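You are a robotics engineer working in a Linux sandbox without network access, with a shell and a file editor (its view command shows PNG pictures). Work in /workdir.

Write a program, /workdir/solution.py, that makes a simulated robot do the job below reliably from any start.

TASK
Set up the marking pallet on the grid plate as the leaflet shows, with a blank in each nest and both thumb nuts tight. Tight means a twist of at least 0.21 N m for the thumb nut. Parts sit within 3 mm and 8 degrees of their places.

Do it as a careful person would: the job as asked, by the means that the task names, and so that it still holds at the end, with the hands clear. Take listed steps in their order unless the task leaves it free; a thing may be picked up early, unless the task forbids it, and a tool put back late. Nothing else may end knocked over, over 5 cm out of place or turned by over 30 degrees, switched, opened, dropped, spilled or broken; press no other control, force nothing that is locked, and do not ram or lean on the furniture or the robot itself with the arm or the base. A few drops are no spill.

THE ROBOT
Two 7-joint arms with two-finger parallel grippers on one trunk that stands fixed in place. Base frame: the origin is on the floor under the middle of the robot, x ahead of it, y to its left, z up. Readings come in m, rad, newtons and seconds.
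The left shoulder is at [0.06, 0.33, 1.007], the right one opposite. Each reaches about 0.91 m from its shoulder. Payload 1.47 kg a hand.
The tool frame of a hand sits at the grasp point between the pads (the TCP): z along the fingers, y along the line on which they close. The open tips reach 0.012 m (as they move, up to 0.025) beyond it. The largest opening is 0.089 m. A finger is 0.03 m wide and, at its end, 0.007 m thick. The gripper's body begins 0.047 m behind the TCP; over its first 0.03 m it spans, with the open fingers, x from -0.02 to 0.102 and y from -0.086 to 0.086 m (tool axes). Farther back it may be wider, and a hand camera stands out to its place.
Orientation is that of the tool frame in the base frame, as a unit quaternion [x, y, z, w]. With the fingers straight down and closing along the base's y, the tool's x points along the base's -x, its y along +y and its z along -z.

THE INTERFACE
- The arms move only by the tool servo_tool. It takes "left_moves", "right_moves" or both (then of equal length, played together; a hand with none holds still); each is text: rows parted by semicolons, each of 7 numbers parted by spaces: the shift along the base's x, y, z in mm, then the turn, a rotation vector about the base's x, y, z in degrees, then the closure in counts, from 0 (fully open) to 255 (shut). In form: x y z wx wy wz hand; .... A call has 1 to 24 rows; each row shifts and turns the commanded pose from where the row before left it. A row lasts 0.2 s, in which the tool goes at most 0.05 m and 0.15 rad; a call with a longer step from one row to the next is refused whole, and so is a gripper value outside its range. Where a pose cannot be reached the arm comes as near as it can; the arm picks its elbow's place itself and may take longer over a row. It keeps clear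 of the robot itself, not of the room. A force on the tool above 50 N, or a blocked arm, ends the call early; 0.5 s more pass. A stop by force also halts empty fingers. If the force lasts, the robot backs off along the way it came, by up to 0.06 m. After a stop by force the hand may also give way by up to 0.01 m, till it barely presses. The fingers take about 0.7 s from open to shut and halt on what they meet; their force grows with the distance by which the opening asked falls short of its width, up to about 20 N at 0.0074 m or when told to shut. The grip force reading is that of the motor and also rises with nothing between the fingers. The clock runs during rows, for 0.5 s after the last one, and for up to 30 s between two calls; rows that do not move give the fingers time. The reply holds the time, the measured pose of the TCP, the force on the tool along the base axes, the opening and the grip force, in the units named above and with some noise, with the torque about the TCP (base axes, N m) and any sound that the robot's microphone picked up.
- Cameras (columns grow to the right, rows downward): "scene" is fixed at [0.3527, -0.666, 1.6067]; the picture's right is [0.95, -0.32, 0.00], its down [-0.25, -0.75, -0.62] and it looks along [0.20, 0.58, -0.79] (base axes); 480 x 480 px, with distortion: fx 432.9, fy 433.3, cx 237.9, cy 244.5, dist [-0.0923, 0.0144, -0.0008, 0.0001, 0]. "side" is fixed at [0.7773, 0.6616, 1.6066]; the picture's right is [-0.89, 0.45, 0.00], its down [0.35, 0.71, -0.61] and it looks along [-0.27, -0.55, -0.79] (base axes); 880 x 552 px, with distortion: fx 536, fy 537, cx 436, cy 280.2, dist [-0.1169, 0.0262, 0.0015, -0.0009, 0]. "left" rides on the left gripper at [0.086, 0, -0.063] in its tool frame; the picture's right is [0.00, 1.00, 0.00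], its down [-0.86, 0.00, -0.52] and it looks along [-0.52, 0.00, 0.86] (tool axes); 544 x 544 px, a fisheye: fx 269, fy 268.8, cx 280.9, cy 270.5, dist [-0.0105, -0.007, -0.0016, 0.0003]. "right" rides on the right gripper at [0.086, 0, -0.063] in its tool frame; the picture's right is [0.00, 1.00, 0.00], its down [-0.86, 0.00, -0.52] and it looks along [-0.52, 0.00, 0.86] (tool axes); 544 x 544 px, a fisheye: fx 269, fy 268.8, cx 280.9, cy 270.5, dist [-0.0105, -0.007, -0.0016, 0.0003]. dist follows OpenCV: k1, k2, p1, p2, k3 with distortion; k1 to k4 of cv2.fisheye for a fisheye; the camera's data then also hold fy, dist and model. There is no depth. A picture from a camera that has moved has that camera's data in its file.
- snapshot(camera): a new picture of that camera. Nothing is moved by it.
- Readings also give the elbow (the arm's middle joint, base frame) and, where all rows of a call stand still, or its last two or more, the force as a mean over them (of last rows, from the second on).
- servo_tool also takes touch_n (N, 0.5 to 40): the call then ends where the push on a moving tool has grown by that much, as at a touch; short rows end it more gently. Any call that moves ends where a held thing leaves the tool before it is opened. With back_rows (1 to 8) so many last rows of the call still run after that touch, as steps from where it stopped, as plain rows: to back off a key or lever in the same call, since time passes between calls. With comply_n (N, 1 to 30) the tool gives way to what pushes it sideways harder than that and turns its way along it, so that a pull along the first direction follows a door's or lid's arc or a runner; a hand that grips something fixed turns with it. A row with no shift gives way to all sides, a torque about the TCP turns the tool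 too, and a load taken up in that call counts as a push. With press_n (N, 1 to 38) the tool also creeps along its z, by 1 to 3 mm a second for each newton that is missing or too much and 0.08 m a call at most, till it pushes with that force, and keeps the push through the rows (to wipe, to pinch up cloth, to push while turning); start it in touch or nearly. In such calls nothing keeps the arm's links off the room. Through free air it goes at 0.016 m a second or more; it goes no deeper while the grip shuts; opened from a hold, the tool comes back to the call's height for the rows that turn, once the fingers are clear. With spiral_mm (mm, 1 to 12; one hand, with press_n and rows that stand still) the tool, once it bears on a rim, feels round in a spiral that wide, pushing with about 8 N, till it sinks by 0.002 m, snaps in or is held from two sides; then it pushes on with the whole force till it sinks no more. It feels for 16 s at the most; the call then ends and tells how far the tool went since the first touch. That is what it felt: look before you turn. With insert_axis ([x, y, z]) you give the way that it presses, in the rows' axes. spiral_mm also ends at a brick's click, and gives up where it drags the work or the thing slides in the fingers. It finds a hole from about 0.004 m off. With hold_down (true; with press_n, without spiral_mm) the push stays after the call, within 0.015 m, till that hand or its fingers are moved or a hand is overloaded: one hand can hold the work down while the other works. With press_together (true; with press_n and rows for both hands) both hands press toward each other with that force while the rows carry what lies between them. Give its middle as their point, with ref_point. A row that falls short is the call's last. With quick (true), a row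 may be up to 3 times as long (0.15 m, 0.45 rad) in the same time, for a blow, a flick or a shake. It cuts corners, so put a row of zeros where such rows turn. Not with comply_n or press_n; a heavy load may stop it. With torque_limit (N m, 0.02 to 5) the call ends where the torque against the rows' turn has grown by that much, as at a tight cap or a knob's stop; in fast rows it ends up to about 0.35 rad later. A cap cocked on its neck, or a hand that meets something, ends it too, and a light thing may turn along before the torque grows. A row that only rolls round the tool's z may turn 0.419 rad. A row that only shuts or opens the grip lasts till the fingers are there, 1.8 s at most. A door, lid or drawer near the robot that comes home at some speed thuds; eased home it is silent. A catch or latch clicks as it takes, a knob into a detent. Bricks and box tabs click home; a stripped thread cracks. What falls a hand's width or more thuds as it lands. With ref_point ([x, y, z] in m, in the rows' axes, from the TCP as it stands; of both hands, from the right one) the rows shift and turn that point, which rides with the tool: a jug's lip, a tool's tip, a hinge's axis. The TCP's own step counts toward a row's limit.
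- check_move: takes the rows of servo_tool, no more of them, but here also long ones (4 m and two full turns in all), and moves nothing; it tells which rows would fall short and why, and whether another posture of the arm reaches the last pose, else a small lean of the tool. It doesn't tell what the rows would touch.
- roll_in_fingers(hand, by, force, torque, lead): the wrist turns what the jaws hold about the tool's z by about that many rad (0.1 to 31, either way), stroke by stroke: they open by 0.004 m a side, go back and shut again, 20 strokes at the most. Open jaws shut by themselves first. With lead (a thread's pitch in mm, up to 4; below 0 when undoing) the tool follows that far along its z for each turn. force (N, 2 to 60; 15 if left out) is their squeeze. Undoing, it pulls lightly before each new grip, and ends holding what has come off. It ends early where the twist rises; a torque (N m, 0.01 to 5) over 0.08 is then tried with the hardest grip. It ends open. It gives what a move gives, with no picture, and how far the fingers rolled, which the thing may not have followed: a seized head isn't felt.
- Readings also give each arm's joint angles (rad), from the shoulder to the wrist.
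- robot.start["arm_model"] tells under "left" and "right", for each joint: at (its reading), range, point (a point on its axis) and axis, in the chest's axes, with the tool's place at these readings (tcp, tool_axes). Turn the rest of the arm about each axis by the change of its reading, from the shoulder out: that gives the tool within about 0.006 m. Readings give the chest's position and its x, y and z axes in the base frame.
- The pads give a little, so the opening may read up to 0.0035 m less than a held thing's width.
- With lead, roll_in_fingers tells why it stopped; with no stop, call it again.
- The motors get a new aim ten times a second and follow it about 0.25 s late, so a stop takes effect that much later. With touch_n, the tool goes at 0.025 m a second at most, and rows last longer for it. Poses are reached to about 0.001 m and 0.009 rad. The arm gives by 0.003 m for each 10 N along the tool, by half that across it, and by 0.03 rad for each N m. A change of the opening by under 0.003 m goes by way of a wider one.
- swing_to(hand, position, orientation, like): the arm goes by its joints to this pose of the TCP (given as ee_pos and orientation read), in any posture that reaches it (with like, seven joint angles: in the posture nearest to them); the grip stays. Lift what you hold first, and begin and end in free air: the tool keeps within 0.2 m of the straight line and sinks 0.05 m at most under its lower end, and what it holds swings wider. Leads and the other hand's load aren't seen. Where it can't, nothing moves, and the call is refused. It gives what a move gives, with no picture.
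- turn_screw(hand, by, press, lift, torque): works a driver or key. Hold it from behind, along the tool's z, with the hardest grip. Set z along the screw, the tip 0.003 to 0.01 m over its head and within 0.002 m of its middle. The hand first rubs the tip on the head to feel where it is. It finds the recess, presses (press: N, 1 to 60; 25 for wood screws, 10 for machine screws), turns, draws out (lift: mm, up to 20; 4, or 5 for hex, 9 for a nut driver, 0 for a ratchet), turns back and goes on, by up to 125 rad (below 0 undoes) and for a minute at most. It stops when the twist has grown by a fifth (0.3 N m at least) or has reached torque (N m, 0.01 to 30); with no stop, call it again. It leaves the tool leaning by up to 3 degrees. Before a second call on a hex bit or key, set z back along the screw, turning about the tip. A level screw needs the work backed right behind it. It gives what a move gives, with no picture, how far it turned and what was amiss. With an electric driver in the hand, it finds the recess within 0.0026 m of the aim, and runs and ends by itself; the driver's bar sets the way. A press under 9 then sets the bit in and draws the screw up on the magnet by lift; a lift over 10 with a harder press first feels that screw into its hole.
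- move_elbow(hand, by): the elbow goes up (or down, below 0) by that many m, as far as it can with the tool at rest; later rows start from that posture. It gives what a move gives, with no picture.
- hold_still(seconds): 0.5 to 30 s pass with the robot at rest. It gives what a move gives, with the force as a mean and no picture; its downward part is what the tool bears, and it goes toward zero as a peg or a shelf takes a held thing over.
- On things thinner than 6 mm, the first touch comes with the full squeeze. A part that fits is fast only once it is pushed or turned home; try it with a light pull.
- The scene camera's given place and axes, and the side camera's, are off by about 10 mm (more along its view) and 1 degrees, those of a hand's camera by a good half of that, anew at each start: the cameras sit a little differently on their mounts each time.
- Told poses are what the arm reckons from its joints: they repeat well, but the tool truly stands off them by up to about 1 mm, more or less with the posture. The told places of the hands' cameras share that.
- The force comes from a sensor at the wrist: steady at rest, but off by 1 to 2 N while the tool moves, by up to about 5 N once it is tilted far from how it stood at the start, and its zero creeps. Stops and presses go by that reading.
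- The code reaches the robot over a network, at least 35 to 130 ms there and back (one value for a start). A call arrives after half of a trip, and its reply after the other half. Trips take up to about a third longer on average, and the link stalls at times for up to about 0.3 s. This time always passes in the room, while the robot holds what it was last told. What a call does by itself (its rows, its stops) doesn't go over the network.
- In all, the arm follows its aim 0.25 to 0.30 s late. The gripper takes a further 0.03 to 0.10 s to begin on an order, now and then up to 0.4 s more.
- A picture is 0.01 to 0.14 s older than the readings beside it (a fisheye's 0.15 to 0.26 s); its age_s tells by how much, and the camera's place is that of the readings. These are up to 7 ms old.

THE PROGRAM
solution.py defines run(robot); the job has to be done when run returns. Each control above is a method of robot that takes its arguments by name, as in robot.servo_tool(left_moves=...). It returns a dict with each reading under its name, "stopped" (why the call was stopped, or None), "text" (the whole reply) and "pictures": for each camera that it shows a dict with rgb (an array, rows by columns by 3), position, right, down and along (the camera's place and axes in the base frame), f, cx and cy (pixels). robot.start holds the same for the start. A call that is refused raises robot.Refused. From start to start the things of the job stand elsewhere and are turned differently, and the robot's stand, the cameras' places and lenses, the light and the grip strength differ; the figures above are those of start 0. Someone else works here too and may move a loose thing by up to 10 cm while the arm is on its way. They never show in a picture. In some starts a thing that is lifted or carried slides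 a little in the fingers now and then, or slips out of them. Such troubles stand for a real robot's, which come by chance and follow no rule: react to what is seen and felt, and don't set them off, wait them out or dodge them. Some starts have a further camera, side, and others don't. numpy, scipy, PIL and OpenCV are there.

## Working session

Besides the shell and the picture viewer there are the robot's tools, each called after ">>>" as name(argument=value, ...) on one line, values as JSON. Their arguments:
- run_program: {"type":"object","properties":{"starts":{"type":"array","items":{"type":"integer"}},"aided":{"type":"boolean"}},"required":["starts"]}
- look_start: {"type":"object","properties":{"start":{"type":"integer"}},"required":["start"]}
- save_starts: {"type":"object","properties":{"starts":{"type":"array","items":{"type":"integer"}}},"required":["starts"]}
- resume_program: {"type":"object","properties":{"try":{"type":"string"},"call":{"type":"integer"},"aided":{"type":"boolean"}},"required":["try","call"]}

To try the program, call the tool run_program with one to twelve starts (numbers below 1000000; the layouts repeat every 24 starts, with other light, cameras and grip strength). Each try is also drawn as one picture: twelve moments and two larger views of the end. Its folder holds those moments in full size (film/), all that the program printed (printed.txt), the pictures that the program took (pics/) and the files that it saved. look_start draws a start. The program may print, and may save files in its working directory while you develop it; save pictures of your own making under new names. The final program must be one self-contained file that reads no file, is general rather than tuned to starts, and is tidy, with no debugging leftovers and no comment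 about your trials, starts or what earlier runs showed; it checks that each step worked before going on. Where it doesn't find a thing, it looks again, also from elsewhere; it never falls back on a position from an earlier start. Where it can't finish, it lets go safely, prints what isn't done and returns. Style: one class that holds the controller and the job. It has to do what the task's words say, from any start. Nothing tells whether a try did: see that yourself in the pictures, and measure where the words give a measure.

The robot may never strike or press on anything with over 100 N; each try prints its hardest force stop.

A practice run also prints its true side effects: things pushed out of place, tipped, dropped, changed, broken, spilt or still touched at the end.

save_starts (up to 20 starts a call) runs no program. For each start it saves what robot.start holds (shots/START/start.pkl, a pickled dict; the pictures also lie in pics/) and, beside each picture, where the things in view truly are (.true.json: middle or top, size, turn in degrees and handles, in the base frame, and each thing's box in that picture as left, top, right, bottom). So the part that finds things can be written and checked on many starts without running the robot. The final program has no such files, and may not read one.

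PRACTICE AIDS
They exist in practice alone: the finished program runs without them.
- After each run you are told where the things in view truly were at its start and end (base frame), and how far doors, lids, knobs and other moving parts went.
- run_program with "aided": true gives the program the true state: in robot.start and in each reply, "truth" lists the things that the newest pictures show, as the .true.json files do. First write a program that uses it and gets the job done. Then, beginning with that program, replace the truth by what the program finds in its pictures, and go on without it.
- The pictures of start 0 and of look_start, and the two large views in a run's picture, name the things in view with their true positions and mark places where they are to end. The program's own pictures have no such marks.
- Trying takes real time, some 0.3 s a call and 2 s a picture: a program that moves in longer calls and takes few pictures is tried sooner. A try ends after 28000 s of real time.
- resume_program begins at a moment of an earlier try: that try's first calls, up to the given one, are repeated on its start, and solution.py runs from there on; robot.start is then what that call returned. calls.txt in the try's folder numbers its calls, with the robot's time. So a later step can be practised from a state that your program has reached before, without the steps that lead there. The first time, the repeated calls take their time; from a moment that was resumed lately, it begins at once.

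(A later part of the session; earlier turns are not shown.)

```bash
cd /workdir; cat src/g_s_plan.py src/i_survey.py
```

```text
    # ------------------------------------------------------------------ choosing grips

    def outward(self, hand, position):
        """The direction from the hand's shoulder to a place."""
        offset = np.asarray(position)[..., :2] - self.shoulder[hand][:2]
        return np.arctan2(offset[..., 1], offset[..., 0])

    def stretch(self, hand, tool):
        """How far from the shoulder the wrist has to be for a pose of the tool."""
        fingers = tool[..., :3, 2]
        offset = tool[..., :3, 3] - WRIST_BACK * fingers - self.shoulder[hand]
        along = (offset * fingers).sum(-1)
        return np.hypot(along, norm(offset - along[..., None] * fingers) - WRIST_ASIDE)

    def stance(self, hand, tool):
        """A tool pose as distance, bearing and height from the shoulder, twist and tilt."""
        bearing = self.outward(hand, tool[..., :3, 3])
        return np.array([norm(tool[..., :2, 3] - self.shoulder[hand][:2]), bearing, tool[..., 2, 3],
                         wrap(heading(tool) - bearing), np.arctan2(tool[..., 2, 0], -tool[..., 2, 2])])

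    def from_stance(self, hand, stance):
        distance, bearing, height, twist, tilt = stance
        position = self.shoulder[hand][:2] + distance * np.array([np.cos(bearing), np.sin(bearing)])
        return tool_pose([*position, height], bearing + twist, tilt)

    def effort(self, hand, tools, steepest=66):
        """How awkward poses of the tool are for the arm; infinite where it can't take them."""
        twist, tilt = self.stance(hand, tools)[3:]
        stretch = self.stretch(hand, tools)
        wrist = norm(tools[..., :2, 3] - WRIST_BACK * tools[..., :2, 2] - self.shoulder[hand][:2])
        cost = (np.abs(tilt) + 0.5 * (tilt / (30 * DEG)) ** 2 + 0.5 * (twist / (120 * DEG)) ** 4
                + (np.maximum(stretch - 0.59, 0) / 0.04) ** 2 + (np.maximum(0.32 - wrist, 0) / 0.08) ** 2)
        possible = ((np.abs(tools[..., 2, 1]) < 0.15) & (tilt > -38 * DEG) & (np.abs(tilt) < steepest * DEG)
                    & (np.abs(twist) < 160 * DEG) & (stretch < STRETCH) & (wrist > 0.17))
        for refused in self.refused[hand]:
            possible &= norm(tools[..., :3, :].reshape(*tools.shape[:-2], 12) * NEARNESS - refused[:3].ravel() * NEARNESS) > 1
        return np.where(possible, cost, np.inf)

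    @staticmethod
    def likenesses(name):
        """The poses in which a part looks the same, relative to one of them."""
        shape = KINDS[name]
        turns = [pose(yaw=yaw) for yaw in np.arange(0, 2 * np.pi - 1e-6, shape.period or 15 * DEG)]
        flips = [np.eye(4), pose(UP * shape.height, turn=(np.pi, 0, 0))][:1 + shape.two_sided]
        return np.array([turn @ flip for flip in flips for turn in turns])

    def levelled(self, name, place):
        """The pose nearest to this one in which the jaws can close on a part level."""
        shape = KINDS[name]
        ways = [(alike, (alike @ frame)[:3, 0], half > 0) for alike in place @ self.likenesses(name)
                for frame, _, half, _, _ in shape.grips if frame[2, 2] > 0.5]
        place, jaws, _ = min(ways, key=lambda way: abs(way[1][2]) - 0.25 * way[2])
        middle = apply(place, shape.middle)
        return pose(middle, turn=np.cross(UP, jaws) * np.arcsin(jaws[2]) / norm(jaws[:2])) @ pose(-middle) @ place

    def grips(self, part):
        """The ways to hold a part as it lies: its pose in the tool frame, the width and a cost."""
        shape, found = KINDS[part.kind], []
        middle, heights = apply(part.pose, shape.middle), apply(part.pose, shape.corners)[:, 2]
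        lowest, least_depth = (3 * MM, 4 * MM) if np.ptp(heights) > 0.012 else (1.7 * MM, 1.4 * MM)
        for frame, width, half, low, high in shape.grips:
            frame = part.pose @ frame
            if abs(frame[2, 0]) > 0.2:
                continue
            face = apply(frame, MM * np.mgrid[0:1, -half:half + 0.1:max(half / 20, 1), low:high + 0.1].reshape(3, -1).T)
            tip = self.tip_length(width * MM)
            unsteady = 4.0 if shape.period and not half else 0.0
            for side, tilt in product((90, -90), TILTS):
                tool = tool_pose((0, 0, 0), np.arctan2(frame[1, 0], frame[0, 0]) + side * DEG, tilt * DEG)
                level = np.cross(UP, tool[:3, 1])
                offsets = (np.abs((face - middle) @ level).max() * 0.6 + 0.010) * np.linspace(-1, 1, 7 if lowest > 2 * MM else 25)
                for rise, offset in product(np.arange(lowest, np.ptp(heights) - 0.004, 0.002), offsets):
                    end = np.array([*(middle + offset * level)[:2], heights.min() + rise + 0.0155 * abs(tool[2, 0])])
                    local = (face - end) @ tool[:3, :3]
                    depth = np.minimum(0.0145 - np.abs(local[:, 0]), np.minimum(-local[:, 2], 0.036 + local[:, 2]))
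                    if depth.max() < least_depth:
                        continue
                    held = face[depth > 0]
                    spread, lever = norm(held.std(0)), norm((held.mean(0) - middle)[:2])
                    if spread > least_depth / 2:
                        tool[:3, 3] = end - tip * tool[:3, 2]
                        cost = 3 * MM / spread + 2 * MM / depth.max() + (lever / 0.025) ** 2 + unsteady
                        cost += abs(offset) * (100 if part.kind == "nut" else 5)
                        found.append((inverse(tool) @ part.pose, width * MM, cost))
        if not found:
            raise LookupError("it lies so that the jaws can't take it")
        return Record(**dict(zip(("held", "width", "cost"), map(np.array, zip(*found)))))

    def rough_costs(self, hand, grips, end, room):
        """For each grip and each of an end's poses: the arm's effort, and that with the finger tips' cost added."""
        efforts, costs = np.zeros((2, len(grips.held), len(end.poses)))
        for width in np.unique(grips.width):
            tips, alike = self.hand_shape(width + 4 * MM).tips, np.flatnonzero(grips.width == width)
            for batch in np.array_split(alike, len(alike) * len(end.poses) // 15000 + 1):
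                tools = end.poses @ inverse(grips.held[batch])[:, None]
                effort = end.costs + self.effort(hand, tools, end.steepest)
                possible = np.isfinite(effort)
                tools, extra = tools[possible], np.zeros_like(effort)
                extra[possible] = np.max([self.effort(hand, shift @ tools, end.steepest) for shift in end.shifts], 0)
                extra[possible] += sum(np.minimum(self.effort(hand, wish @ tools), 3) / 2 for wish in end.wishes)
                efforts[batch] = np.where(possible, end.costs + extra, np.inf)
                extra[possible] = self.crowding(room, tips @ tools[:, :3, :3].transpose(0, 2, 1) + tools[:, None, :3, 3])
                costs[batch] = efforts[batch] + extra
        return efforts, costs

    def choose(self, hand, grips, ends, room):
        """The cheapest grip, with one of the part's poses and a gap for the fingers at each end of a move."""
        (efforts, costs), gaps = zip(*(self.rough_costs(hand, grips, end, room) for end in ends)), {}
        totals = grips.cost + sum(cost.min(1) for cost in costs)
        while np.isfinite(totals.min()) and len(gaps) < 6000:
            grip = totals.argmin()
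            picks = [(end, grip, cost[grip].argmin()) for end, cost in enumerate(costs)]
            tools = [ends[end].poses[way] @ inverse(grips.held[grip]) for end, _, way in picks]
            if all(pick in gaps for pick in picks):
                return Record(hand=hand, held=grips.held[grip], width=grips.width[grip], cost=totals[grip],
                              ends=[Record(tool=tools[end], pose=ends[end].poses[way], gap=gaps[end, grip, way])
                                    for end, _, way in picks])
            for end, _, way in (pick for pick in picks if pick not in gaps):
                shut, *opened = (self.crowding(room + ends[end].itself * (gap > 0),
                                               apply(tools[end], self.hand_shape(grips.width[grip] + gap).points))
                                 for gap in (0, *ends[end].gaps))
                opened = np.maximum(opened, shut) + 0.4 * np.arange(len(opened))
                gaps[end, grip, way] = ends[end].gaps[opened.argmin()]
                costs[end][grip, way] = efforts[end][grip, way] + opened.min()
            totals[grip] = grips.cost[grip] + sum(cost[grip].min() for cost in costs)
        return None

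    def end(self, part, poses, costs=0.0, gaps=RELEASE_GAPS, itself=(), steepest=66):
        """One end of a move: a part's possible poses there, their costs and what the hand needs round them.

        The arm must be able to make the shifts from there and had better be able to make the wishes.
        """
        return Record(poses=np.reshape(poses, (-1, 4, 4)), costs=np.array(costs), gaps=gaps, itself=list(itself),
                      steepest=steepest, shifts=[np.eye(4), pose(UP * self.hover(part))], wishes=[])

    def pick_end(self, part, skews=(0,)):
        """The poses in which to take a part; with a skew, the closing fingers swing it round on the bench."""
        poses, costs = [], []
        for skew, pivot, turn in product(skews, (0, -0.03, 0.03), self.likenesses(part.kind)):
            if skew or not pivot:
                poses.append(part.pose @ pose((0, pivot, 0), skew * DEG) @ pose((0, -pivot, 0)) @ turn)
                costs.append(abs(skew) / 15)
        return self.end(part, poses, costs, (0.036,) if any(skews) else PICK_GAPS, [(self.height_map([part]) + MM, np.inf)])

    def seat_end(self, part, steepest=66):
        """The poses of a part in its seat; for a nut, the hand must also be able to turn there."""
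        seat = self.plate.pose @ part.seat
        end = self.end(part, seat @ self.likenesses(part.kind), steepest=steepest)
        if part.kind == "nut":
            end.shifts += [seat @ pose(yaw=swing) @ inverse(seat) for swing in (-0.5, -1.0)]
            end.wishes += [seat @ pose(yaw=swing) @ inverse(seat) for swing in (-2.0, -3.0)]
        return end

    def bench_end(self, part, near, attitudes):
        """Places to set a part down in between; one that can't topple may be let go just above the bench."""
        poses, costs, shape = [], [], KINDS[part.kind]
        flips = [turn for turn in self.likenesses(part.kind) if turn[0, 0] > 0.999]
        for (spot, cost), attitude, flip in product(self.free_spots(part, near), attitudes, flips):
            away = spot - self.shoulder[self.finisher(part)][:2]
            lifts = (0,) if attitude[2, 2] > 0.9 and shape.radius < 0.6 * shape.height else (0, 0.005, 0.01)
            for yaw, lift in product(np.arange(0, 2 * np.pi, 30 * DEG), lifts):
                poses.append(pose(UP * lift) @ self.resting(part.kind, attitude @ flip, spot, yaw))
                costs.append(cost + 400 * lift + poses[-1][:2, 2] @ away / norm(away))
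        return self.end(part, poses, costs)

    @staticmethod
    def hover(part):
        """How far above its place a part is looked at, before it is picked up and before it is put in."""
        return max(0.045, part.travel + 0.015)

    def plan(self, part):
        """The best next move for a part: straight to its seat, or else by way of the bench."""
        grips, room, best = self.grips(part), self.room(part), Record(cost=np.inf)
        upright, lying = KINDS[part.kind].attitudes[:1], KINDS[part.kind].attitudes[1:2]
        # Each option: a surcharge, the skews in picking, and the attitudes on the bench or the steepest tilt at the seat.
        options = [(20 if part.staged else 2.5, (0,), upright, None)]
        if abs(part.pose[2, 2]) > 0.9 and not part.tumbled:
            options.append((0, (0,), None, 5 if part.kind == "nut" else 37))
        if not part.tumbled:
            options.append((1 if part.staged and abs(part.pose[2, 2]) > 0.9 else 12, (0,), None, 66))
        if "nest" in part.kind:
            options.append((30, SKEWS, upright, None))
        if lying:
            options.append((40, (0,), lying, None))
        for surcharge, skews, stage, steepest in sorted(options, key=lambda option: option[0]):
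            if best.cost < surcharge + 2.5:
                break
            end = self.bench_end(part, part.pose[:3, 3], stage) if stage else self.seat_end(part, steepest)
            ends = [self.pick_end(part, skews), end]
            for move in filter(None, [self.choose(hand, grips, ends, room) for hand in HANDS if len(end.poses)]):
                move.stage, move.cost = stage, move.cost + surcharge + 0.3 * (move.hand != self.busy)
                best = min(best, move, key=lambda move: move.cost)
        if np.isinf(best.cost):
            raise LookupError("no arm can grip it")
        return best

    # ------------------------------------------------------------------ taking stock

    def survey(self):
        """Look over the bench, calibrate the cameras on the plate and find the parts."""
        views = [self.make_view(hand, self.robot.start["pictures"][hand]) for hand in HANDS]
        self.leaflet = self.find_leaflet(views)
        for hand in HANDS:
            self.set_opening(hand, 0.0)
            for number, (x, y, z, tilt) in enumerate(SURVEY_POSES[hand]):
                tool = tool_pose((x, y, z), self.outward(hand, (x, y)), tilt * DEG)
                board = [(self.widened(self.height_map([self.leaflet]), 20), 1.0)]
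                while self.crowding(board, apply(tool, self.hand_shape(0.0).points)):
                    tool[0, 3] -= 0.02
                views += self.look_from(hand, tool)
                if number == 0:
                    self.leaflet = self.find_leaflet(views)
        self.find_plate(views)
        self.leaflet = self.find_leaflet(views)
        self.find_parts(views)
        self.map_clutter(views)
        self.first_places = [(Record(kind=part.kind, pose=part.pose), part) for part in self.things(self.plate, self.leaflet)]
        self.first_views = views[len(HANDS):]
        for view in views:
            view.tints = view.grain = None

    def find_plate(self, views):
        """Find the plate, view it from several sides with each camera, and tell its front from its back."""
        sightings = []

        def add(new_views):
            for view in new_views:
                found = self.spot_plate(view)
                if found:
                    sightings.append((view, inverse(self.camera(view)) @ found.pose))
            return new_views

        add(views)
        for x, y in product((0.6, 0.45, 0.75), (0.05, -0.15, 0.25)):
            if not sightings:
                views += add(self.look_at((x, y, PLATE_TOP)))
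        if not sightings:
            raise RuntimeError("the plate was not found")
        self.plate = Record(kind="plate", pose=self.calibrate(sightings))
        for hand in HANDS[::-1]:
            for twist, tilt in ((100, 0), (0, 0), (0, 30), (-100, 0)):
                views += add(self.look_at(self.plate.pose[:3, 3], twist * SIDE[hand], tilt, hands=[hand]))
        self.plate.pose = self.calibrate(sightings)
        evidence = self.stripe_evidence(views, self.plate.pose)
        for y in (-0.14, 0.14):
            if abs(evidence) < 1.5:
                views += self.look_at(apply(self.plate.pose, (0, y, 0)), height=0.08)
                evidence = self.stripe_evidence(views, self.plate.pose)
        self.plate.pose = self.plate.pose @ pose(yaw=np.pi * (evidence < 0))
        self.note("plate", self.plate.pose[:3, 3] / MM, round(yaw_of(self.plate.pose) / DEG, 1), "sightings", len(sightings), "stripe", round(evidence, 1), "mounts", [(inverse(CAMERA_MOUNT) @ m)[:3, 3] / MM for m in self.mount.values()])  # dev

    # ------------------------------------------------------------------ keeping track

    @staticmethod
    def lose(part, *trail):
        """Note that a part is missing, with where it was last and, if it was on its way, where it came from."""
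        part.pose, part.trail, part.seated = None, [np.array(place[:2]) for place in trail], False

    def neighbours(self, part, place):
        """The known things that may hide some of a part at a pose."""
        return [thing for thing in self.things(part) if self.apart(thing, place[:3, 3]) < 0.1 + KINDS[part.kind].radius]

    def relocate(self, part, view):
        """Fit a loose part anew in a view; False if it isn't about where it was."""
        others, least = self.neighbours(part, part.pose), KINDS[part.kind].merit
        found = max((self.refine([view], part.kind, part.pose, others, reaches) for reaches in (WIDE_REACH, NEAR_REACH)),
                    key=lambda found: found.merit)
        self.note("  see", part.kind, (found.pose - part.pose)[:2, 3] / MM, round(wrap(yaw_of(found.pose @ inverse(part.pose))) / DEG, 1), "merit", round(found.merit, 2), view=view, kind=part.kind, place=found.pose)  # dev
        if found.merit < least * (0.47 if part.kind == "pin" or part.tumbled else 0.8):
            return False
        part.pose = between(part.pose, found.pose, 1.0 if found.merit > 1.2 * least else 0.5)
        return True

    def relocate_plate(self, view, blockers):
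        """Fit the plate and all that sits on it anew; gives a pose halfway between the known one and the view's."""
        riders, known = [part for part in self.parts if part.seated], self.plate.pose
        others = self.things(self.plate, *riders) + blockers
        found = self.fit([view], "plate", known, [2 * MM, 2 * MM, MM, 0, 0, 0.01], others, WIDE_REACH, riders=riders)
        self.note("  plate", found.change[[0, 1, 2, 5]] / MM, "support", round(found.support, 2), found.count, view=view, kind="plate", place=found.pose)  # dev
        seen, share = found.pose, 0.25
        if found.support < 0.45:
            found = self.spot_plate(view)
            seen, share = known if found is None else found.pose, 1.0
            seen = seen @ pose(yaw=np.pi * (seen[:3, 0] @ known[:3, 0] < 0))
        self.plate.pose = between(known, pose([*seen[:2, 3], PLATE_TOP], yaw_of(seen)), share)
        for part in riders:
            part.pose = self.plate.pose @ part.seat
        if norm((self.plate.pose - known)[:3, 3]) > 6 * MM:
            raise RuntimeError("the plate has been moved")
        return between(self.plate.pose, seen, 0.35)

    def seems_seated(self, part, view):
        """Whether a view shows a part in its seat."""
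        seat = self.relocate_plate(view, [Record(kind=part.kind, pose=self.plate.pose @ part.seat)]) @ part.seat
        others, turns = self.neighbours(part, seat), 0.02 * bool(KINDS[part.kind].period)
        found = self.fit([view], part.kind, seat, [1.5 * MM, 1.5 * MM, 0, 0, 0, turns], others)
        merit = self.likeness([view], part.kind, found.pose, others)[0]
        self.note("  seat", part.kind, found.change[[0, 1, 5]] / MM, "support", round(found.support, 2), found.count, "merit", round(merit, 2), view=view, kind=part.kind, place=found.pose)  # dev
        least = KINDS[part.kind].merit * (0.5 if part.kind == "pin" else 0.75)
        return merit > least and norm(found.change[:2]) < 3 * MM and abs(found.change[5]) < 6 * DEG

    def look_around(self, spot, height=0.13):
        """Two views of a place on the bench, from its left and its right."""
        return [view for twist in (-40, 40) for view in self.look_at((*spot[:2], BENCH), twist, height=height)]

    def look_again(self, old):
        """A list of at most one view from where an old one was taken, with a map of what is new in it."""
        self.set_opening(old.hand, old.opening)
        views = [view for view in self.look_from(old.hand, old.tool) if norm((view.tool - old.tool)[:3, 3]) < 5 * MM]
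        for view in views:
            view.news = self.compare(view, old)
            self.note("  again", [old is v for v in self.first_views].index(True), (view.tool - old.tool)[:3, 3] / MM)  # dev
        return self.blank_out(views)

    def changed_places(self, part):
        """Places where something new looks like a missing part, as ever more of the first views are taken again."""
        trail = np.linspace(*([*part.trail[end], PLATE_TOP + 0.01] for end in (0, -1)), 12)
        left, tried, seen = list(self.first_views), [], np.ones(len(trail))

        def showing(view):
            return self.visible(view, trail) * (0.2 / norm(trail - self.camera(view)[:3, 3])) ** 2

        def worth(view):
            spacing = min([norm((view.tool - other.tool)[:3, 3]) for other in self.new_views] + [0.3])
            return (showing(view) / seen ** 2).sum() + spacing * len(self.new_views) + 0.5 * (view.hand == self.busy)

        while left:
            for _ in range(min(3, len(left))):
                old = left.pop(int(np.argmax([worth(view) for view in left])))
                seen += showing(old)
                self.new_views += self.look_again(old)
            seeds, appeals = self.seeds(self.new_views, part.kind, self.things(), fallen=True)
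            appeals *= (seeds[:, 0] > self.bench.min_bound[0] - 0.07)
            appeals /= 1 + norm((seeds[:, None] - trail)[..., :2]).min(1) / 0.1
            self.note("  seeds", (seeds[np.argsort(-appeals)][:5] / MM).round().tolist(), (-np.sort(-appeals))[:5].round(2).tolist())  # dev
            fresh = [seeds[index] for index in np.argsort(-appeals) if appeals[index] > (0.05 if left else 0.02)
                     and all(norm((seeds[index] - place)[:2]) > 0.015 for place in tried)]
            tried += fresh[:2 if left else 5]
            yield from fresh[:2 if left else 5]

    def candidates(self, part, views, spot, seeds):
        """Where some views may show a missing part near a spot, however it lies, likeliest first."""
        name, shape, others = part.kind, KINDS[part.kind], self.things()
        found = [guess for guess in self.search(views, name, others, seeds, True)
                 if self.apart(self.plate, apply(guess.pose, shape.middle)) > 2 * MM]
        sockets = [part.seat, part.seat @ pose(UP * NUT_RUN)][:1 + (name == "nut")]
        sockets += [pose((x * MM, y * MM, part.seat[2, 3])) for x, y in HOLES if name in ("pin", "target")]
        found += [Record(kind=name, pose=place, merit=self.likeness(views, name, place, others)[0], tumbled=False)
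                  for place in self.plate.pose @ np.array(sockets) if norm(place[:2, 3] - spot[:2]) < 0.1]
        found.sort(key=lambda guess: norm(guess.pose[:2, 3] - spot[:2]) * shape.merit - guess.merit)
        distinct = []
        for guess in found:
            middle = apply(guess.pose, shape.middle)
            if guess.merit > 0.7 * shape.merit and all(self.apart(other, middle) > 2 * MM for other in others[1:] + distinct):
                distinct.append(guess)
        return distinct

    def confirm(self, part, guess, views):
        """A guess as it comes out with a close look added; it counts for less where the fingers found nothing."""
        middle, others = apply(guess.pose, KINDS[part.kind].middle), self.neighbours(guess, guess.pose)
        views = self.blank_out(self.look_at(middle, height=0.07)) + self.best_views(views, middle, others)
        found = self.refine(views, part.kind, guess.pose, others, WIDE_REACH[1:], guess.tumbled)
        self.note("  candidate", apply(found.pose, KINDS[guess.kind].middle) / MM, "up", found.pose[2, 2].round(2), guess.tumbled, round(guess.merit, 2), round(found.merit, 2), view=views[0], kind=guess.kind, place=found.pose)  # dev
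        found.merit *= 0.8 ** sum(self.apart(found, place) < 0 for place in part.misses)
        return found

    def sightings(self, part, spot, span, seeds=()):
        """Close looks at whatever may be a missing part round a spot."""
        views = self.blank_out(self.look_around(spot, 0.1 + span / 5))
        more, _ = self.seeds(views, part.kind, self.things(), np.repeat(spot[:2], 2) + [-span, span] * 2, True)
        seeds = [*seeds, *more[:1 if seeds else 20 if part.kind == "pin" else 4]]
        for guess in self.candidates(part, views, spot, seeds)[:2]:
            yield self.confirm(part, guess, views)

    def find_again(self, part):
        """Look for a missing part where the bench has changed, and then all over it, until a close look shows it."""
        least, trail = KINDS[part.kind].merit, part.trail or [self.plate.pose[:2, 3]]
        spots = list(np.linspace(trail[0], trail[-1], int(norm(trail[-1] - trail[0]) / 0.12) + 1))
        spots += sorted(SEARCH_SPOTS, key=lambda spot: norm(spot - spots[0]))
        best = Record(merit=0.0)
        # The longer the search lasts, the weaker a likeness is settled for.
        for count, seed in enumerate(self.changed_places(part) if part.trail else ()):
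            for found in self.sightings(part, seed, 0.06, [seed]):
                best = max(best, found, key=lambda guess: guess.merit)
                if best.merit > least + 0.2:
                    break
            if best.merit > least + max(0.2 - 0.05 * count, 0.06):
                break
        if not part.handled:
            self.new_views = []
        while spots and best.merit < least + 0.06:
            best = next((found for found in self.sightings(part, spots.pop(0), 0.16) if found.merit > least + 0.06), best)
        self.new_views = []
        if best.merit < least + 0.06:
            raise LookupError("it was not found")
        part.pose, part.tumbled, part.staged = self.levelled(part.kind, best.pose), best.tumbled, False

    def record_seated(self, part):
        part.pose, part.seated = self.plate.pose @ part.seat, True
```

```bash
cd /workdir; cat src/j_work.py src/k_nut.py src/l_job.py src/rec.py; cat build.py x/full.py x/drop.py x/res.py
```

```text
    # ------------------------------------------------------------------ handling one part

    def pick(self, part):
        """Hover over a part, look at it, grip it and lift it; it stays if the look calls for a new plan."""
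        move = self.plan(part)
        hand, end, hover = move.hand, move.ends[0], self.hover(part)
        self.note("PICK", part.kind, hand, "tilt/twist", self.stance(hand, end.tool)[:2:-1] / DEG, "cost", round(move.cost, 1), "gap", end.gap, "stage" * bool(move.stage), "at", part.pose[:3, 3] / MM)  # dev
        self.set_opening(hand, move.width + end.gap)
        self.travel(hand, pose(UP * hover) @ end.tool, [end.tool])
        view, expected = self.snapshot(hand), part.pose
        if not self.relocate(part, view):
            self.lose(part, expected[:3, 3])
            raise RuntimeError("it is not where it was")
        tool = part.pose @ inverse(expected) @ end.tool
        if norm((tool - end.tool)[:3, 3]) > 6 * MM:
            return
        felt = self.follow(hand, [pose(UP * (hover - 0.004)) @ tool, tool], step=0.005, still=2, touch_n=7)
        if felt and self.tool(hand)[2, 3] > tool[2, 3] + 2 * MM:
            self.rise(hand, hover)
            self.refused[hand].append(pose(UP * hover) @ end.tool)
            raise RuntimeError("the fingers met something on the way down")
        if norm((self.tool(hand) - tool)[:3, 3]) > MM:
            self.follow(hand, [tool], still=2)
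        opening, miss = self.move_fingers(hand, 0.0), (inverse(self.tool(hand)) @ tool)[:3, 3]
        self.note("  shut", round(opening / MM, 1), "miss", miss / MM, "grip", self.now[hand + "_grip_force"])  # dev
        if not -GRIP_TOLERANCE < opening - move.width < 2 * MM:
            self.move_fingers(hand, max(opening, move.width) + end.gap)
            self.rise(hand, hover)
            part.misses.append(apply(part.pose, KINDS[part.kind].middle))
            self.lose(part, expected[:3, 3])
            raise RuntimeError("the fingers did not close on it")
        self.load = Record(part=part, hand=hand, held=pose(miss * (1, 0, 1)) @ move.held, width=move.width,
                           stage=move.stage, origin=part.pose[:3, 3], misses=0)
        part.pose, part.handled = None, True
        self.rise(hand, hover)

    def carry(self, end):
        """Bring the load over the best of an end's poses; gives that choice, or None."""
        load = self.load
        grip = Record(held=load.held[None], width=np.array([load.width]), cost=np.zeros(1))
        move = self.choose(load.hand, grip, [end], self.room()) if len(end.poses) else None
        if move is None:
            return None
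        self.travel(load.hand, pose(UP * self.hover(load.part)) @ move.ends[0].tool, [move.ends[0].tool])
        return move.ends[0]

    def let_go(self, gap):
        load, self.load = self.load, None
        self.move_fingers(load.hand, load.width + gap)
        self.rise(load.hand, self.hover(load.part) + 0.005)

    def set_down(self):
        """Put the load on a free spot of the bench, to be gripped anew."""
        load, part, shape = self.load, self.load.part, KINDS[self.load.part.kind]
        near = self.tool(load.hand)[:3, 3]
        end = (self.carry(self.bench_end(part, near, load.stage or shape.attitudes[:1]))
               or self.carry(self.bench_end(part, near, shape.attitudes)))
        if end is None:
            raise LookupError("there is no place to set it down")
        landing = pose(UP * (BENCH - apply(end.pose, shape.corners)[:, 2].min()))
        self.follow(load.hand, [pose(UP * 0.015) @ end.tool], step=0.02, still=1)
        self.follow(load.hand, [pose(UP * -0.005) @ landing @ end.tool], step=0.003, touch_n=3)
        self.note("  down", end.pose[:3, 3] / MM, round(end.pose[2, 2], 1), landing[2, 3].round(3), (self.tool(load.hand) - end.tool)[:3, 3] / MM)  # dev
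        part.pose, part.staged, part.tumbled = landing @ end.pose, True, False
        self.let_go(end.gap)
        if abs(part.pose[2, 2]) < 0.9:
            self.lose(part, part.pose[:3, 3])

    def inspect_load(self, view):
        """The load's pose in the tool frame as the camera has it, or None if it has slid in the fingers."""
        load, part, shape = self.load, self.load.part, KINDS[self.load.part.kind]
        place = view.tool @ load.held
        found = self.fit([view], part.kind, place, [2 * MM, MM, 0, 0, 0.015, 0.01 * bool(shape.period)], (), WIDE_REACH[1:],
                         pose(yaw=heading(view.tool))[:3, :3], inverse(load.held)[:3, 3])
        foot = UP * shape.height * (place[2, 2] < 0)
        offset = (apply(found.pose, foot) - apply(place, foot)) * (1, 1, 0)
        self.note("  held", found.change[[0, 1, 4, 5]] / MM, "foot", offset[:2] / MM, "support", round(found.support, 2), found.count, "merit", round(self.likeness([view], load.part.kind, found.pose)[0], 2), view=view, kind=load.part.kind, place=found.pose, nominal=place)  # dev
        if norm(offset) < 2.5 * MM:
            seen = pose(place[:3, 3] + offset, np.clip(found.change[5], -0.015, 0.015)) @ pose(-place[:3, 3]) @ place
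            return inverse(view.tool) @ seen
        if part.regripped:
            return load.held
        part.regripped = True
        return None

    def aim(self, view, seat):
        """The tool's pose that has the load in its seat, by one view of both; None if the load has slid."""
        load = self.load
        held = self.inspect_load(view)
        carried = Record(kind=load.part.kind, pose=view.tool @ load.held)
        goal = self.relocate_plate(view, [carried]) @ seat
        for nest in self.parts:
            if nest.seated and nest.kind == load.part.kind.replace("blank", "nest") != load.part.kind:
                found = self.fit([view], nest.kind, goal @ inverse(seat) @ nest.seat, [0.5 * MM, 0.5 * MM, 0, 0, 0, 0.01],
                                 self.things(self.plate, nest) + [carried], NEAR_REACH[1:])
                self.note("  nest", found.change[[0, 1, 5]] / MM, "support", round(found.support, 2), found.count, view=view, kind=nest.kind, place=found.pose)  # dev
                goal = found.pose @ inverse(nest.seat) @ seat
        return None if held is None else goal @ inverse(held)

    def touch_down(self, hand, goal, depth, force):
        """Lower the load by feel, at its goal and then at places round it; gives each aim and how high it stays."""
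        for offset in apply(pose(yaw=heading(goal)), PECKS):
            aim = pose(offset) @ goal
            self.follow(hand, [pose(UP * (depth + 0.006)) @ aim], step=0.02, still=2)
            self.follow(hand, [pose(UP * -0.004) @ aim], step=force * 0.6 * MM, touch_n=force)
            self.note("  touch", offset[:2] / MM, (self.tool(hand) - aim)[:3, 3] / MM)  # dev
            yield aim, self.tool(hand)[2, 3] - goal[2, 3]
            self.rise(hand, max(goal[2, 3] + depth - self.tool(hand)[2, 3], 0) + 0.01)

    def press_home(self, hand, goal, depth):
        """Find the way into the load's seat and press it down there; False if it stays on a rim."""
        for _, left in self.touch_down(hand, goal, depth, 6):
            if left > depth - 1.2 * MM:
                continue
            for _ in range(8):
                self.follow(hand, [], still=4, press_n=PRESS, insert_axis=[0, 0, -1])
                before, left = left, self.tool(hand)[2, 3] - goal[2, 3]
                self.note("  press", round(before / MM, 1), (self.tool(hand) - goal)[:3, 3] / MM, "F", np.array(self.now[hand + "_wrist_force"]))  # dev
                stalled = left < SEAT_TOLERANCE or before - left < 0.7 * MM
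                if stalled and self.upward_force(hand) > 0.5 * PRESS or left < -SEAT_TOLERANCE:
                    break
            if left < min(depth / 2, depth - 4 * MM):
                return True
        return False

    def put_in(self):
        """Bring the load to its seat, put it in and look whether it sits there."""
        load, part, hand = self.load, self.load.part, self.load.hand
        end = self.carry(self.seat_end(part))
        if end:
            seat = inverse(self.plate.pose) @ end.pose
            self.note("PUT", part.kind, "tilt/twist", self.stance(hand, end.tool)[:2:-1] / DEG, "gap", end.gap, "joints", np.array(self.now[hand + "_joint angles"]))  # dev
            goal = self.aim(self.snapshot(hand), seat)
        if not end or goal is None:
            load.stage = KINDS[part.kind].attitudes[:1]
            raise RuntimeError("it has to be gripped anew")
        if not (self.screw_on(goal) if part.kind == "nut" else self.press_home(hand, goal, part.travel)):
            self.rise(hand, max(goal[2, 3] + self.hover(part) - self.tool(hand)[2, 3], 0.015))
            load.misses += 1
            if load.misses > 1:
                load.stage = KINDS[part.kind].attitudes[:1]
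            raise RuntimeError("it did not go in")
        self.let_go(end.gap)
        if not (part.kind == "nut" or self.seems_seated(part, self.snapshot(hand))
                or any(self.seems_seated(part, view) for view in self.look_around(end.pose[:2, 3]))):
            self.lose(part, end.pose[:3, 3])
            raise RuntimeError("it is not seen in its seat")
        self.record_seated(part)

    # ------------------------------------------------------------------ the thumb nuts

    def stroke_range(self, hand, tool_at, opening):
        """How far the hand can turn each way round a stud, within reach and clear of everything."""
        room, points, limits = self.room(), self.hand_shape(opening).points, []
        for step in (-0.1, 0.1):
            angle = 0.0
            while (abs(self.stance(hand, tool_at(angle + step))[3]) < 125 * DEG and abs(angle) < 4
                   and self.stretch(hand, tool_at(angle + step)) < STRETCH - 0.003
                   and self.crowding(room, apply(tool_at(angle + step), points)) < 3):
                angle += step
            limits.append(angle)
        return limits

    def comes_off(self, hand):
        """Whether the nut follows a light pull, as one that is not on the thread does."""
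        self.follow(hand, [], still=3)
        start, before = self.tool(hand), self.upward_force(hand)
        self.follow(hand, [pose(UP * 0.004) @ start], step=0.002, still=3)
        pull, rise = before - self.upward_force(hand), self.tool(hand)[2, 3] - start[2, 3]
        self.note("  pull", round(pull, 1), (self.tool(hand) - start)[:3, 3] / MM)  # dev
        self.send("servo_tool", hand, [(0, 0, -4, 0, 0, 0)])
        return pull < 2 and rise > 2.5 * MM

    def twist(self, hand, axis):
        """The torque on the tool about an upright axis."""
        lever = self.tool(hand)[:3, 3] - axis
        return self.now[hand + "_wrist_torque"][2] + np.cross(lever, self.now[hand + "_wrist_force"])[2]

    def screw_on(self, goal):
        """Set the held nut on its stud and turn it, stroke by stroke, until it is tight; False if it doesn't bite."""
        load, hand = self.load, self.load.hand
        landings = self.touch_down(hand, goal, NUT_RUN, 3)
        goal, run = next((landing for landing in landings if landing[1] < NUT_RUN + 2 * MM), (None, None))
        if goal is None:
            return False
        axis = (goal @ load.held)[:3, 3]
        grip, upright, wide = pose(-axis) @ goal, goal[2, 2] < -0.999, load.width + 0.008
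        turned, bites, zero, twist, peak = 0.0, False, self.twist(hand, axis), 0.0, 0.0

        def tool_at(angle, gain=0.0):
            height = max(run - 0.5 * MM - (turned + gain) * THREAD_PITCH / (2 * np.pi), 0.0)
            return pose(axis + UP * height, angle) @ grip

        def angle_now():
            return (low + high) / 2 + wrap(yaw_of(self.tool(hand) @ inverse(goal)) - (low + high) / 2)

        def turn(last, speed=1.0, start=None):
            pace = 0.4 if upright and norm(grip[:2, 3]) < 2 * MM else 0.14
            angles = np.linspace(angle_now(), last, int(abs(last - angle_now()) / (speed * pace)) + 2)
            path = [tool_at(angle, max(angles[0] - angle, 0.0)) for angle in angles]
            self.follow(hand, path[start is not None:], turn=pace + 0.005, start=start)

        low, high = self.stroke_range(hand, tool_at, wide)
        self.note("  range", round(low, 1), round(high, 1), "grip", grip[:2, 3] / MM, upright)  # dev
        while turned < MOST_TURNING and high - low > 0.3:
            first, twists = angle_now(), []
            # Near its seat the nut is turned in short steps, for the twist reads true only at rest.
            if twist > SNUG or turned > NUT_TURNING:
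                while len(twists) < 20 and angle_now() > low and (len(twists) < 8 or max(twists) > SNUG):
                    turn(angle_now() - 0.06, start=tool_at(angle_now()))
                    twists.append(self.twist(hand, axis) - zero)
                    if twists[-1] > np.clip(0.93 * peak or TIGHT, JUST_TIGHT, TIGHT) and turned > 0.6 * NUT_TURNING:
                        self.note("  TIGHT", round(turned, 1), np.round(twists, 2).tolist())  # dev
                        self.load = load
                        return True
                peak = max(twists) if max(twists, default=0.0) > SNUG else 0.0
            if not peak:
                turn(low, 0.75)
            turned, twist = turned + first - angle_now(), max(abs(self.twist(hand, axis) - zero), peak)
            push = np.array(self.now[hand + "_wrist_force"])
            self.note("  stroke", round(turned, 1), (self.tool(hand) - goal)[:3, 3] / MM, "F", push, "M", round(twist, 2), "zero", round(zero, 2), "o", self.now[hand + "_opening"], np.round(twists, 2).tolist())  # dev
            if turned > 5 and not bites:
                bites = not self.comes_off(hand)
                if not bites:
                    return False
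                self.load = None
            self.move_fingers(hand, wide)
            # The stud has pushed the hand toward its true axis.
            axis[:2] += 0.5 * GIVE * np.clip(push - self.now[hand + "_wrist_force"], -10, 10)[:2]
            if upright:
                grip[:2, 3] = 0.0
            turn(high)
            if norm((self.tool(hand) - tool_at(high))[:3, 3]) > MM:
                self.follow(hand, [tool_at(high)], still=2)
            zero = self.twist(hand, axis)
            self.move_fingers(hand, 0.0)
        self.load, load.part.pose = load, goal @ load.held
        self.let_go(0.008)
        raise LookupError("a thumb nut did not come down tight")

    # ------------------------------------------------------------------ the job

    def install(self, part):
        """Get one part into its seat, from whatever state each attempt leaves it in."""
        for _ in range(MOST_ATTEMPTS):
            self.new_views = []
            try:
                if not self.load and part.pose is None:
                    self.find_again(part)
                if not self.load and not part.seated:
                    self.pick(part)
                if self.load:
                    self.set_down() if self.load.stage else self.put_in()
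            except (RuntimeError, self.robot.Refused) as trouble:
                print(f"{part.kind}: {trouble}.")
            if part.seated:
                return
        raise LookupError("too many attempts failed")

    def withdraw(self):
        """Set down whatever is held and take the hand away."""
        for action in (lambda: self.load and self.set_down(), lambda: self.busy and self.park(self.busy)):
            try:
                action()
            except Exception as trouble:
                print(f"While withdrawing: {trouble}.")

    def allot_seats(self):
        """Give each of the leaflet's places the nearest part of its kind, and put the parts in that order."""
        spare, self.parts = self.parts, []
        for name, place, depth in STEPS:
            target = apply(self.plate.pose, MM * np.array(place))
            distances = [np.inf if part.kind != name else 9 if part.pose is None else norm(part.pose[:3, 3] - target)
                         for part in spare]
            part = spare.pop(int(np.argmin(distances)))
            part.seat, part.travel = pose(MM * np.array(place)), depth * MM
            self.parts.append(part)

    def run(self):
        try:
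            if not self.parts:  # dev
              self.survey()  # dev
              self.allot_seats()  # dev
            #final self.survey()
            #final self.allot_seats()
            for part in self.parts:
                if part.seated: continue  # dev
                self.checkpoint()  # dev
                self.install(part)
        except Exception as trouble:
            import traceback; print(traceback.format_exc()[-600:])  # dev
            print(f"Giving up: {trouble}.")
        self.withdraw()
        undone = [part.kind for part in self.parts if not part.seated] if self.parts else ["everything"]
        print("Not done: " + ", ".join(undone) if undone else "The pallet is set up and both thumb nuts are tight.")


class Recorder:
    def __init__(self, robot):
        import pickle, time
        self.robot, self.start, self.Refused = robot, robot.start, robot.Refused
        self.f = open('log.pkl', 'wb'); self.pickle = pickle; self.t0 = time.time(); self.count = -1
        self.put('start', {}, robot.start)
    def put(self, name, kw, r):
        import time
        self.count += 1; r = dict(r); r['pictures'] = {k: {a: (cv2.imencode('.png', b)[1] if a == 'rgb' else b) for a, b in p.items()} for k, p in r.get('pictures', {}).items()}
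        self.pickle.dump((name, kw, r, time.time() - self.t0), self.f); self.f.flush()
    def __getattr__(self, name):
        def f(**kw):
            r = getattr(self.robot, name)(**kw); self.put(name, kw, r); return r
        return f


import pickle, os
np.set_printoptions(suppress=True, precision=1, linewidth=250, legacy="1.25")
import builtins
def print(*a, **k):
    with open("notes.txt", "a") as f: builtins.print(*a, file=f)
def note(self, *words, view=None, **data):
    print(f"{self.now['time_s']:4.0f}", *words, flush=True)
    if view is not None:
        with open("trace.pkl", "ab") as f:
            pickle.dump(dict(data, tag=words[0].strip(), t=self.now["time_s"], tool=view.tool, hand=view.hand, mount=self.mount,
                             things=[(t.kind, t.pose) for t in self.things()]), f)
PalletJob.note = note
STATE = ("mount", "closure", "refused", "busy", "plate", "leaflet", "bench", "parts", "load", "first_places")
def checkpoint(self):
    if not os.path.exists("first.pkl"): pickle.dump([Record(**dict(vars(v), tints=None, grain=None)) for v in self.first_views], open("first.pkl", "wb"))
    pickle.dump(dict({k: getattr(self, k) for k in STATE}, clutter=self.clutter[::4, ::4]), open(f"state_{self.robot.count}.pkl", "wb"))
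PalletJob.checkpoint = checkpoint
def dev_run(robot, state=None, first=None):
    import traceback
    if state:
        fake = dict(pickle.load(open(os.path.dirname(state) + "/log.pkl", "rb"))[2]); fake.update(robot.start); robot.start.update(fake)
    J = PalletJob(Recorder(robot))
    if state:
        vars(J).update(pickle.load(open(state, "rb"))); J.clutter = J.clutter.repeat(4, 0).repeat(4, 1)
        J.first_views = pickle.load(open(os.path.dirname(state) + "/first.pkl", "rb"))
    try:
        if first: first(J)
        else: J.run()
    except Exception: print(traceback.format_exc())
    print("END", J.now["time_s"]); builtins.print(open("notes.txt").read().split("\n")[-3][:200])
import sys,glob
r=lambda n:open(f'/workdir/src/{n}.py').read()
parts=sorted(f.split('/')[-1][:-3] for f in glob.glob('/workdir/src/[c-q]_*.py'))
s=r('a_head')+r('b_const').rstrip('\n')+'\n\n\n'+r('class')+''.join(r(p) for p in parts).rstrip('\n')+'\n'
if len(sys.argv)>1: s+=r('rec')+open(sys.argv[1]).read()
else: s=''.join(l for l in s.splitlines(True) if not l.rstrip().endswith('# dev')).replace('#final ','')+'\n\ndef run(robot):\n    PalletJob(robot).run()\n'
open('/workdir/solution.py','w').write(s); compile(s,'solution.py','exec'); print(len(s.split('\n')),'lines')


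def run(robot):
    dev_run(robot)


CHANCE, LAST, KINDS_TO_DROP = 0.55, 19, None
def run(robot):
    rng = np.random.default_rng(int(robot.start["pictures"]["left"]["rgb"].sum()))
    plain_travel, plain_install, plain_screw, plain_find = PalletJob.travel, PalletJob.install, PalletJob.screw_on, PalletJob.find_again
    def travel(self, hand, goal, beyond=()):
        load = self.load
        if load and load.hand == hand and getattr(load.part, "doomed", False):
            load.part.doomed = False
            rows = self.rows(hand, self.route(hand, goal), 0.045, 0.145)[:MOST_ROWS] + [np.zeros(6)]
            rows = rows[:MOST_ROWS]; k = int(rng.integers(0, len(rows)))
            wide = int(255 * (1 - (load.width + 0.008) / FULL_OPENING))
            text = "; ".join(" ".join(f"{v:.3f}" for v in row) + f" {wide if i >= k - 2 else 255}" for i, row in enumerate(rows))
            self.note("DROP", load.part.kind, k, len(rows))
            self.call("servo_tool", **{hand + "_moves": text})
            self.move_fingers(hand, 0.0)
        return plain_travel(self, hand, goal, beyond)
    def install(self, part):
        number = [p is part for p in self.parts].index(True)
        if number >= LAST or self.now["time_s"] > 1700: raise LookupError("end of test")
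        part.doomed = rng.random() < (CHANCE * .7 if part.kind == "pin" else CHANCE) and (KINDS_TO_DROP is None or any(k in part.kind for k in KINDS_TO_DROP))
        try: plain_install(self, part)
        except LookupError as e:
            print("FAILED", part.kind, e)
            if self.load: self.set_down()
            if "nest" in part.kind or part.kind == "mask": raise
    def find_again(self, part):
        pictures = self.call("snapshot", camera="scene")
        names = {"pin": "locating pin", "target": "camera target", "round blank": "cylinder cap", "oblong blank": "spool cover", "hexagon blank": "gland blank", "mask": "marking mask"}
        known = [t.pose[:2, 3] for t in self.things() if t.kind == part.kind]
        self.note("TRUTH", [t["centre"] for t in pictures.get("truth", []) if t["name"] == names.get(part.kind, part.kind) and all(norm(k - t["centre"][:2]) > .006 for k in known)], "trail", (np.array(part.trail) / MM).round().tolist())
        pickle.dump({k: getattr(self, k) for k in STATE}, open(f"lost_{self.now['time_s']:.0f}.pkl", "wb"))
        self.deadline = self.now["time_s"] + 260
        try: plain_find(self, part)
        finally: self.deadline = 1e9
    plain_snapshot = PalletJob.snapshot
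    def snapshot(self, hand):
        if self.now["time_s"] > getattr(self, "deadline", 1e9): raise LookupError("search cut short")
        return plain_snapshot(self, hand)
    PalletJob.snapshot = snapshot
    def screw_on(self, goal):
        left = next(self.touch_down(self.load.hand, goal, NUT_RUN, 3))[1]
        return left < NUT_RUN + 3 * MM
    PalletJob.travel, PalletJob.install, PalletJob.find_again, PalletJob.screw_on = travel, install, find_again, screw_on
    dev_run(robot)


def run(robot):
    dev_run(robot, state="/workdir/runs/015_start3/state_294.pkl")
```

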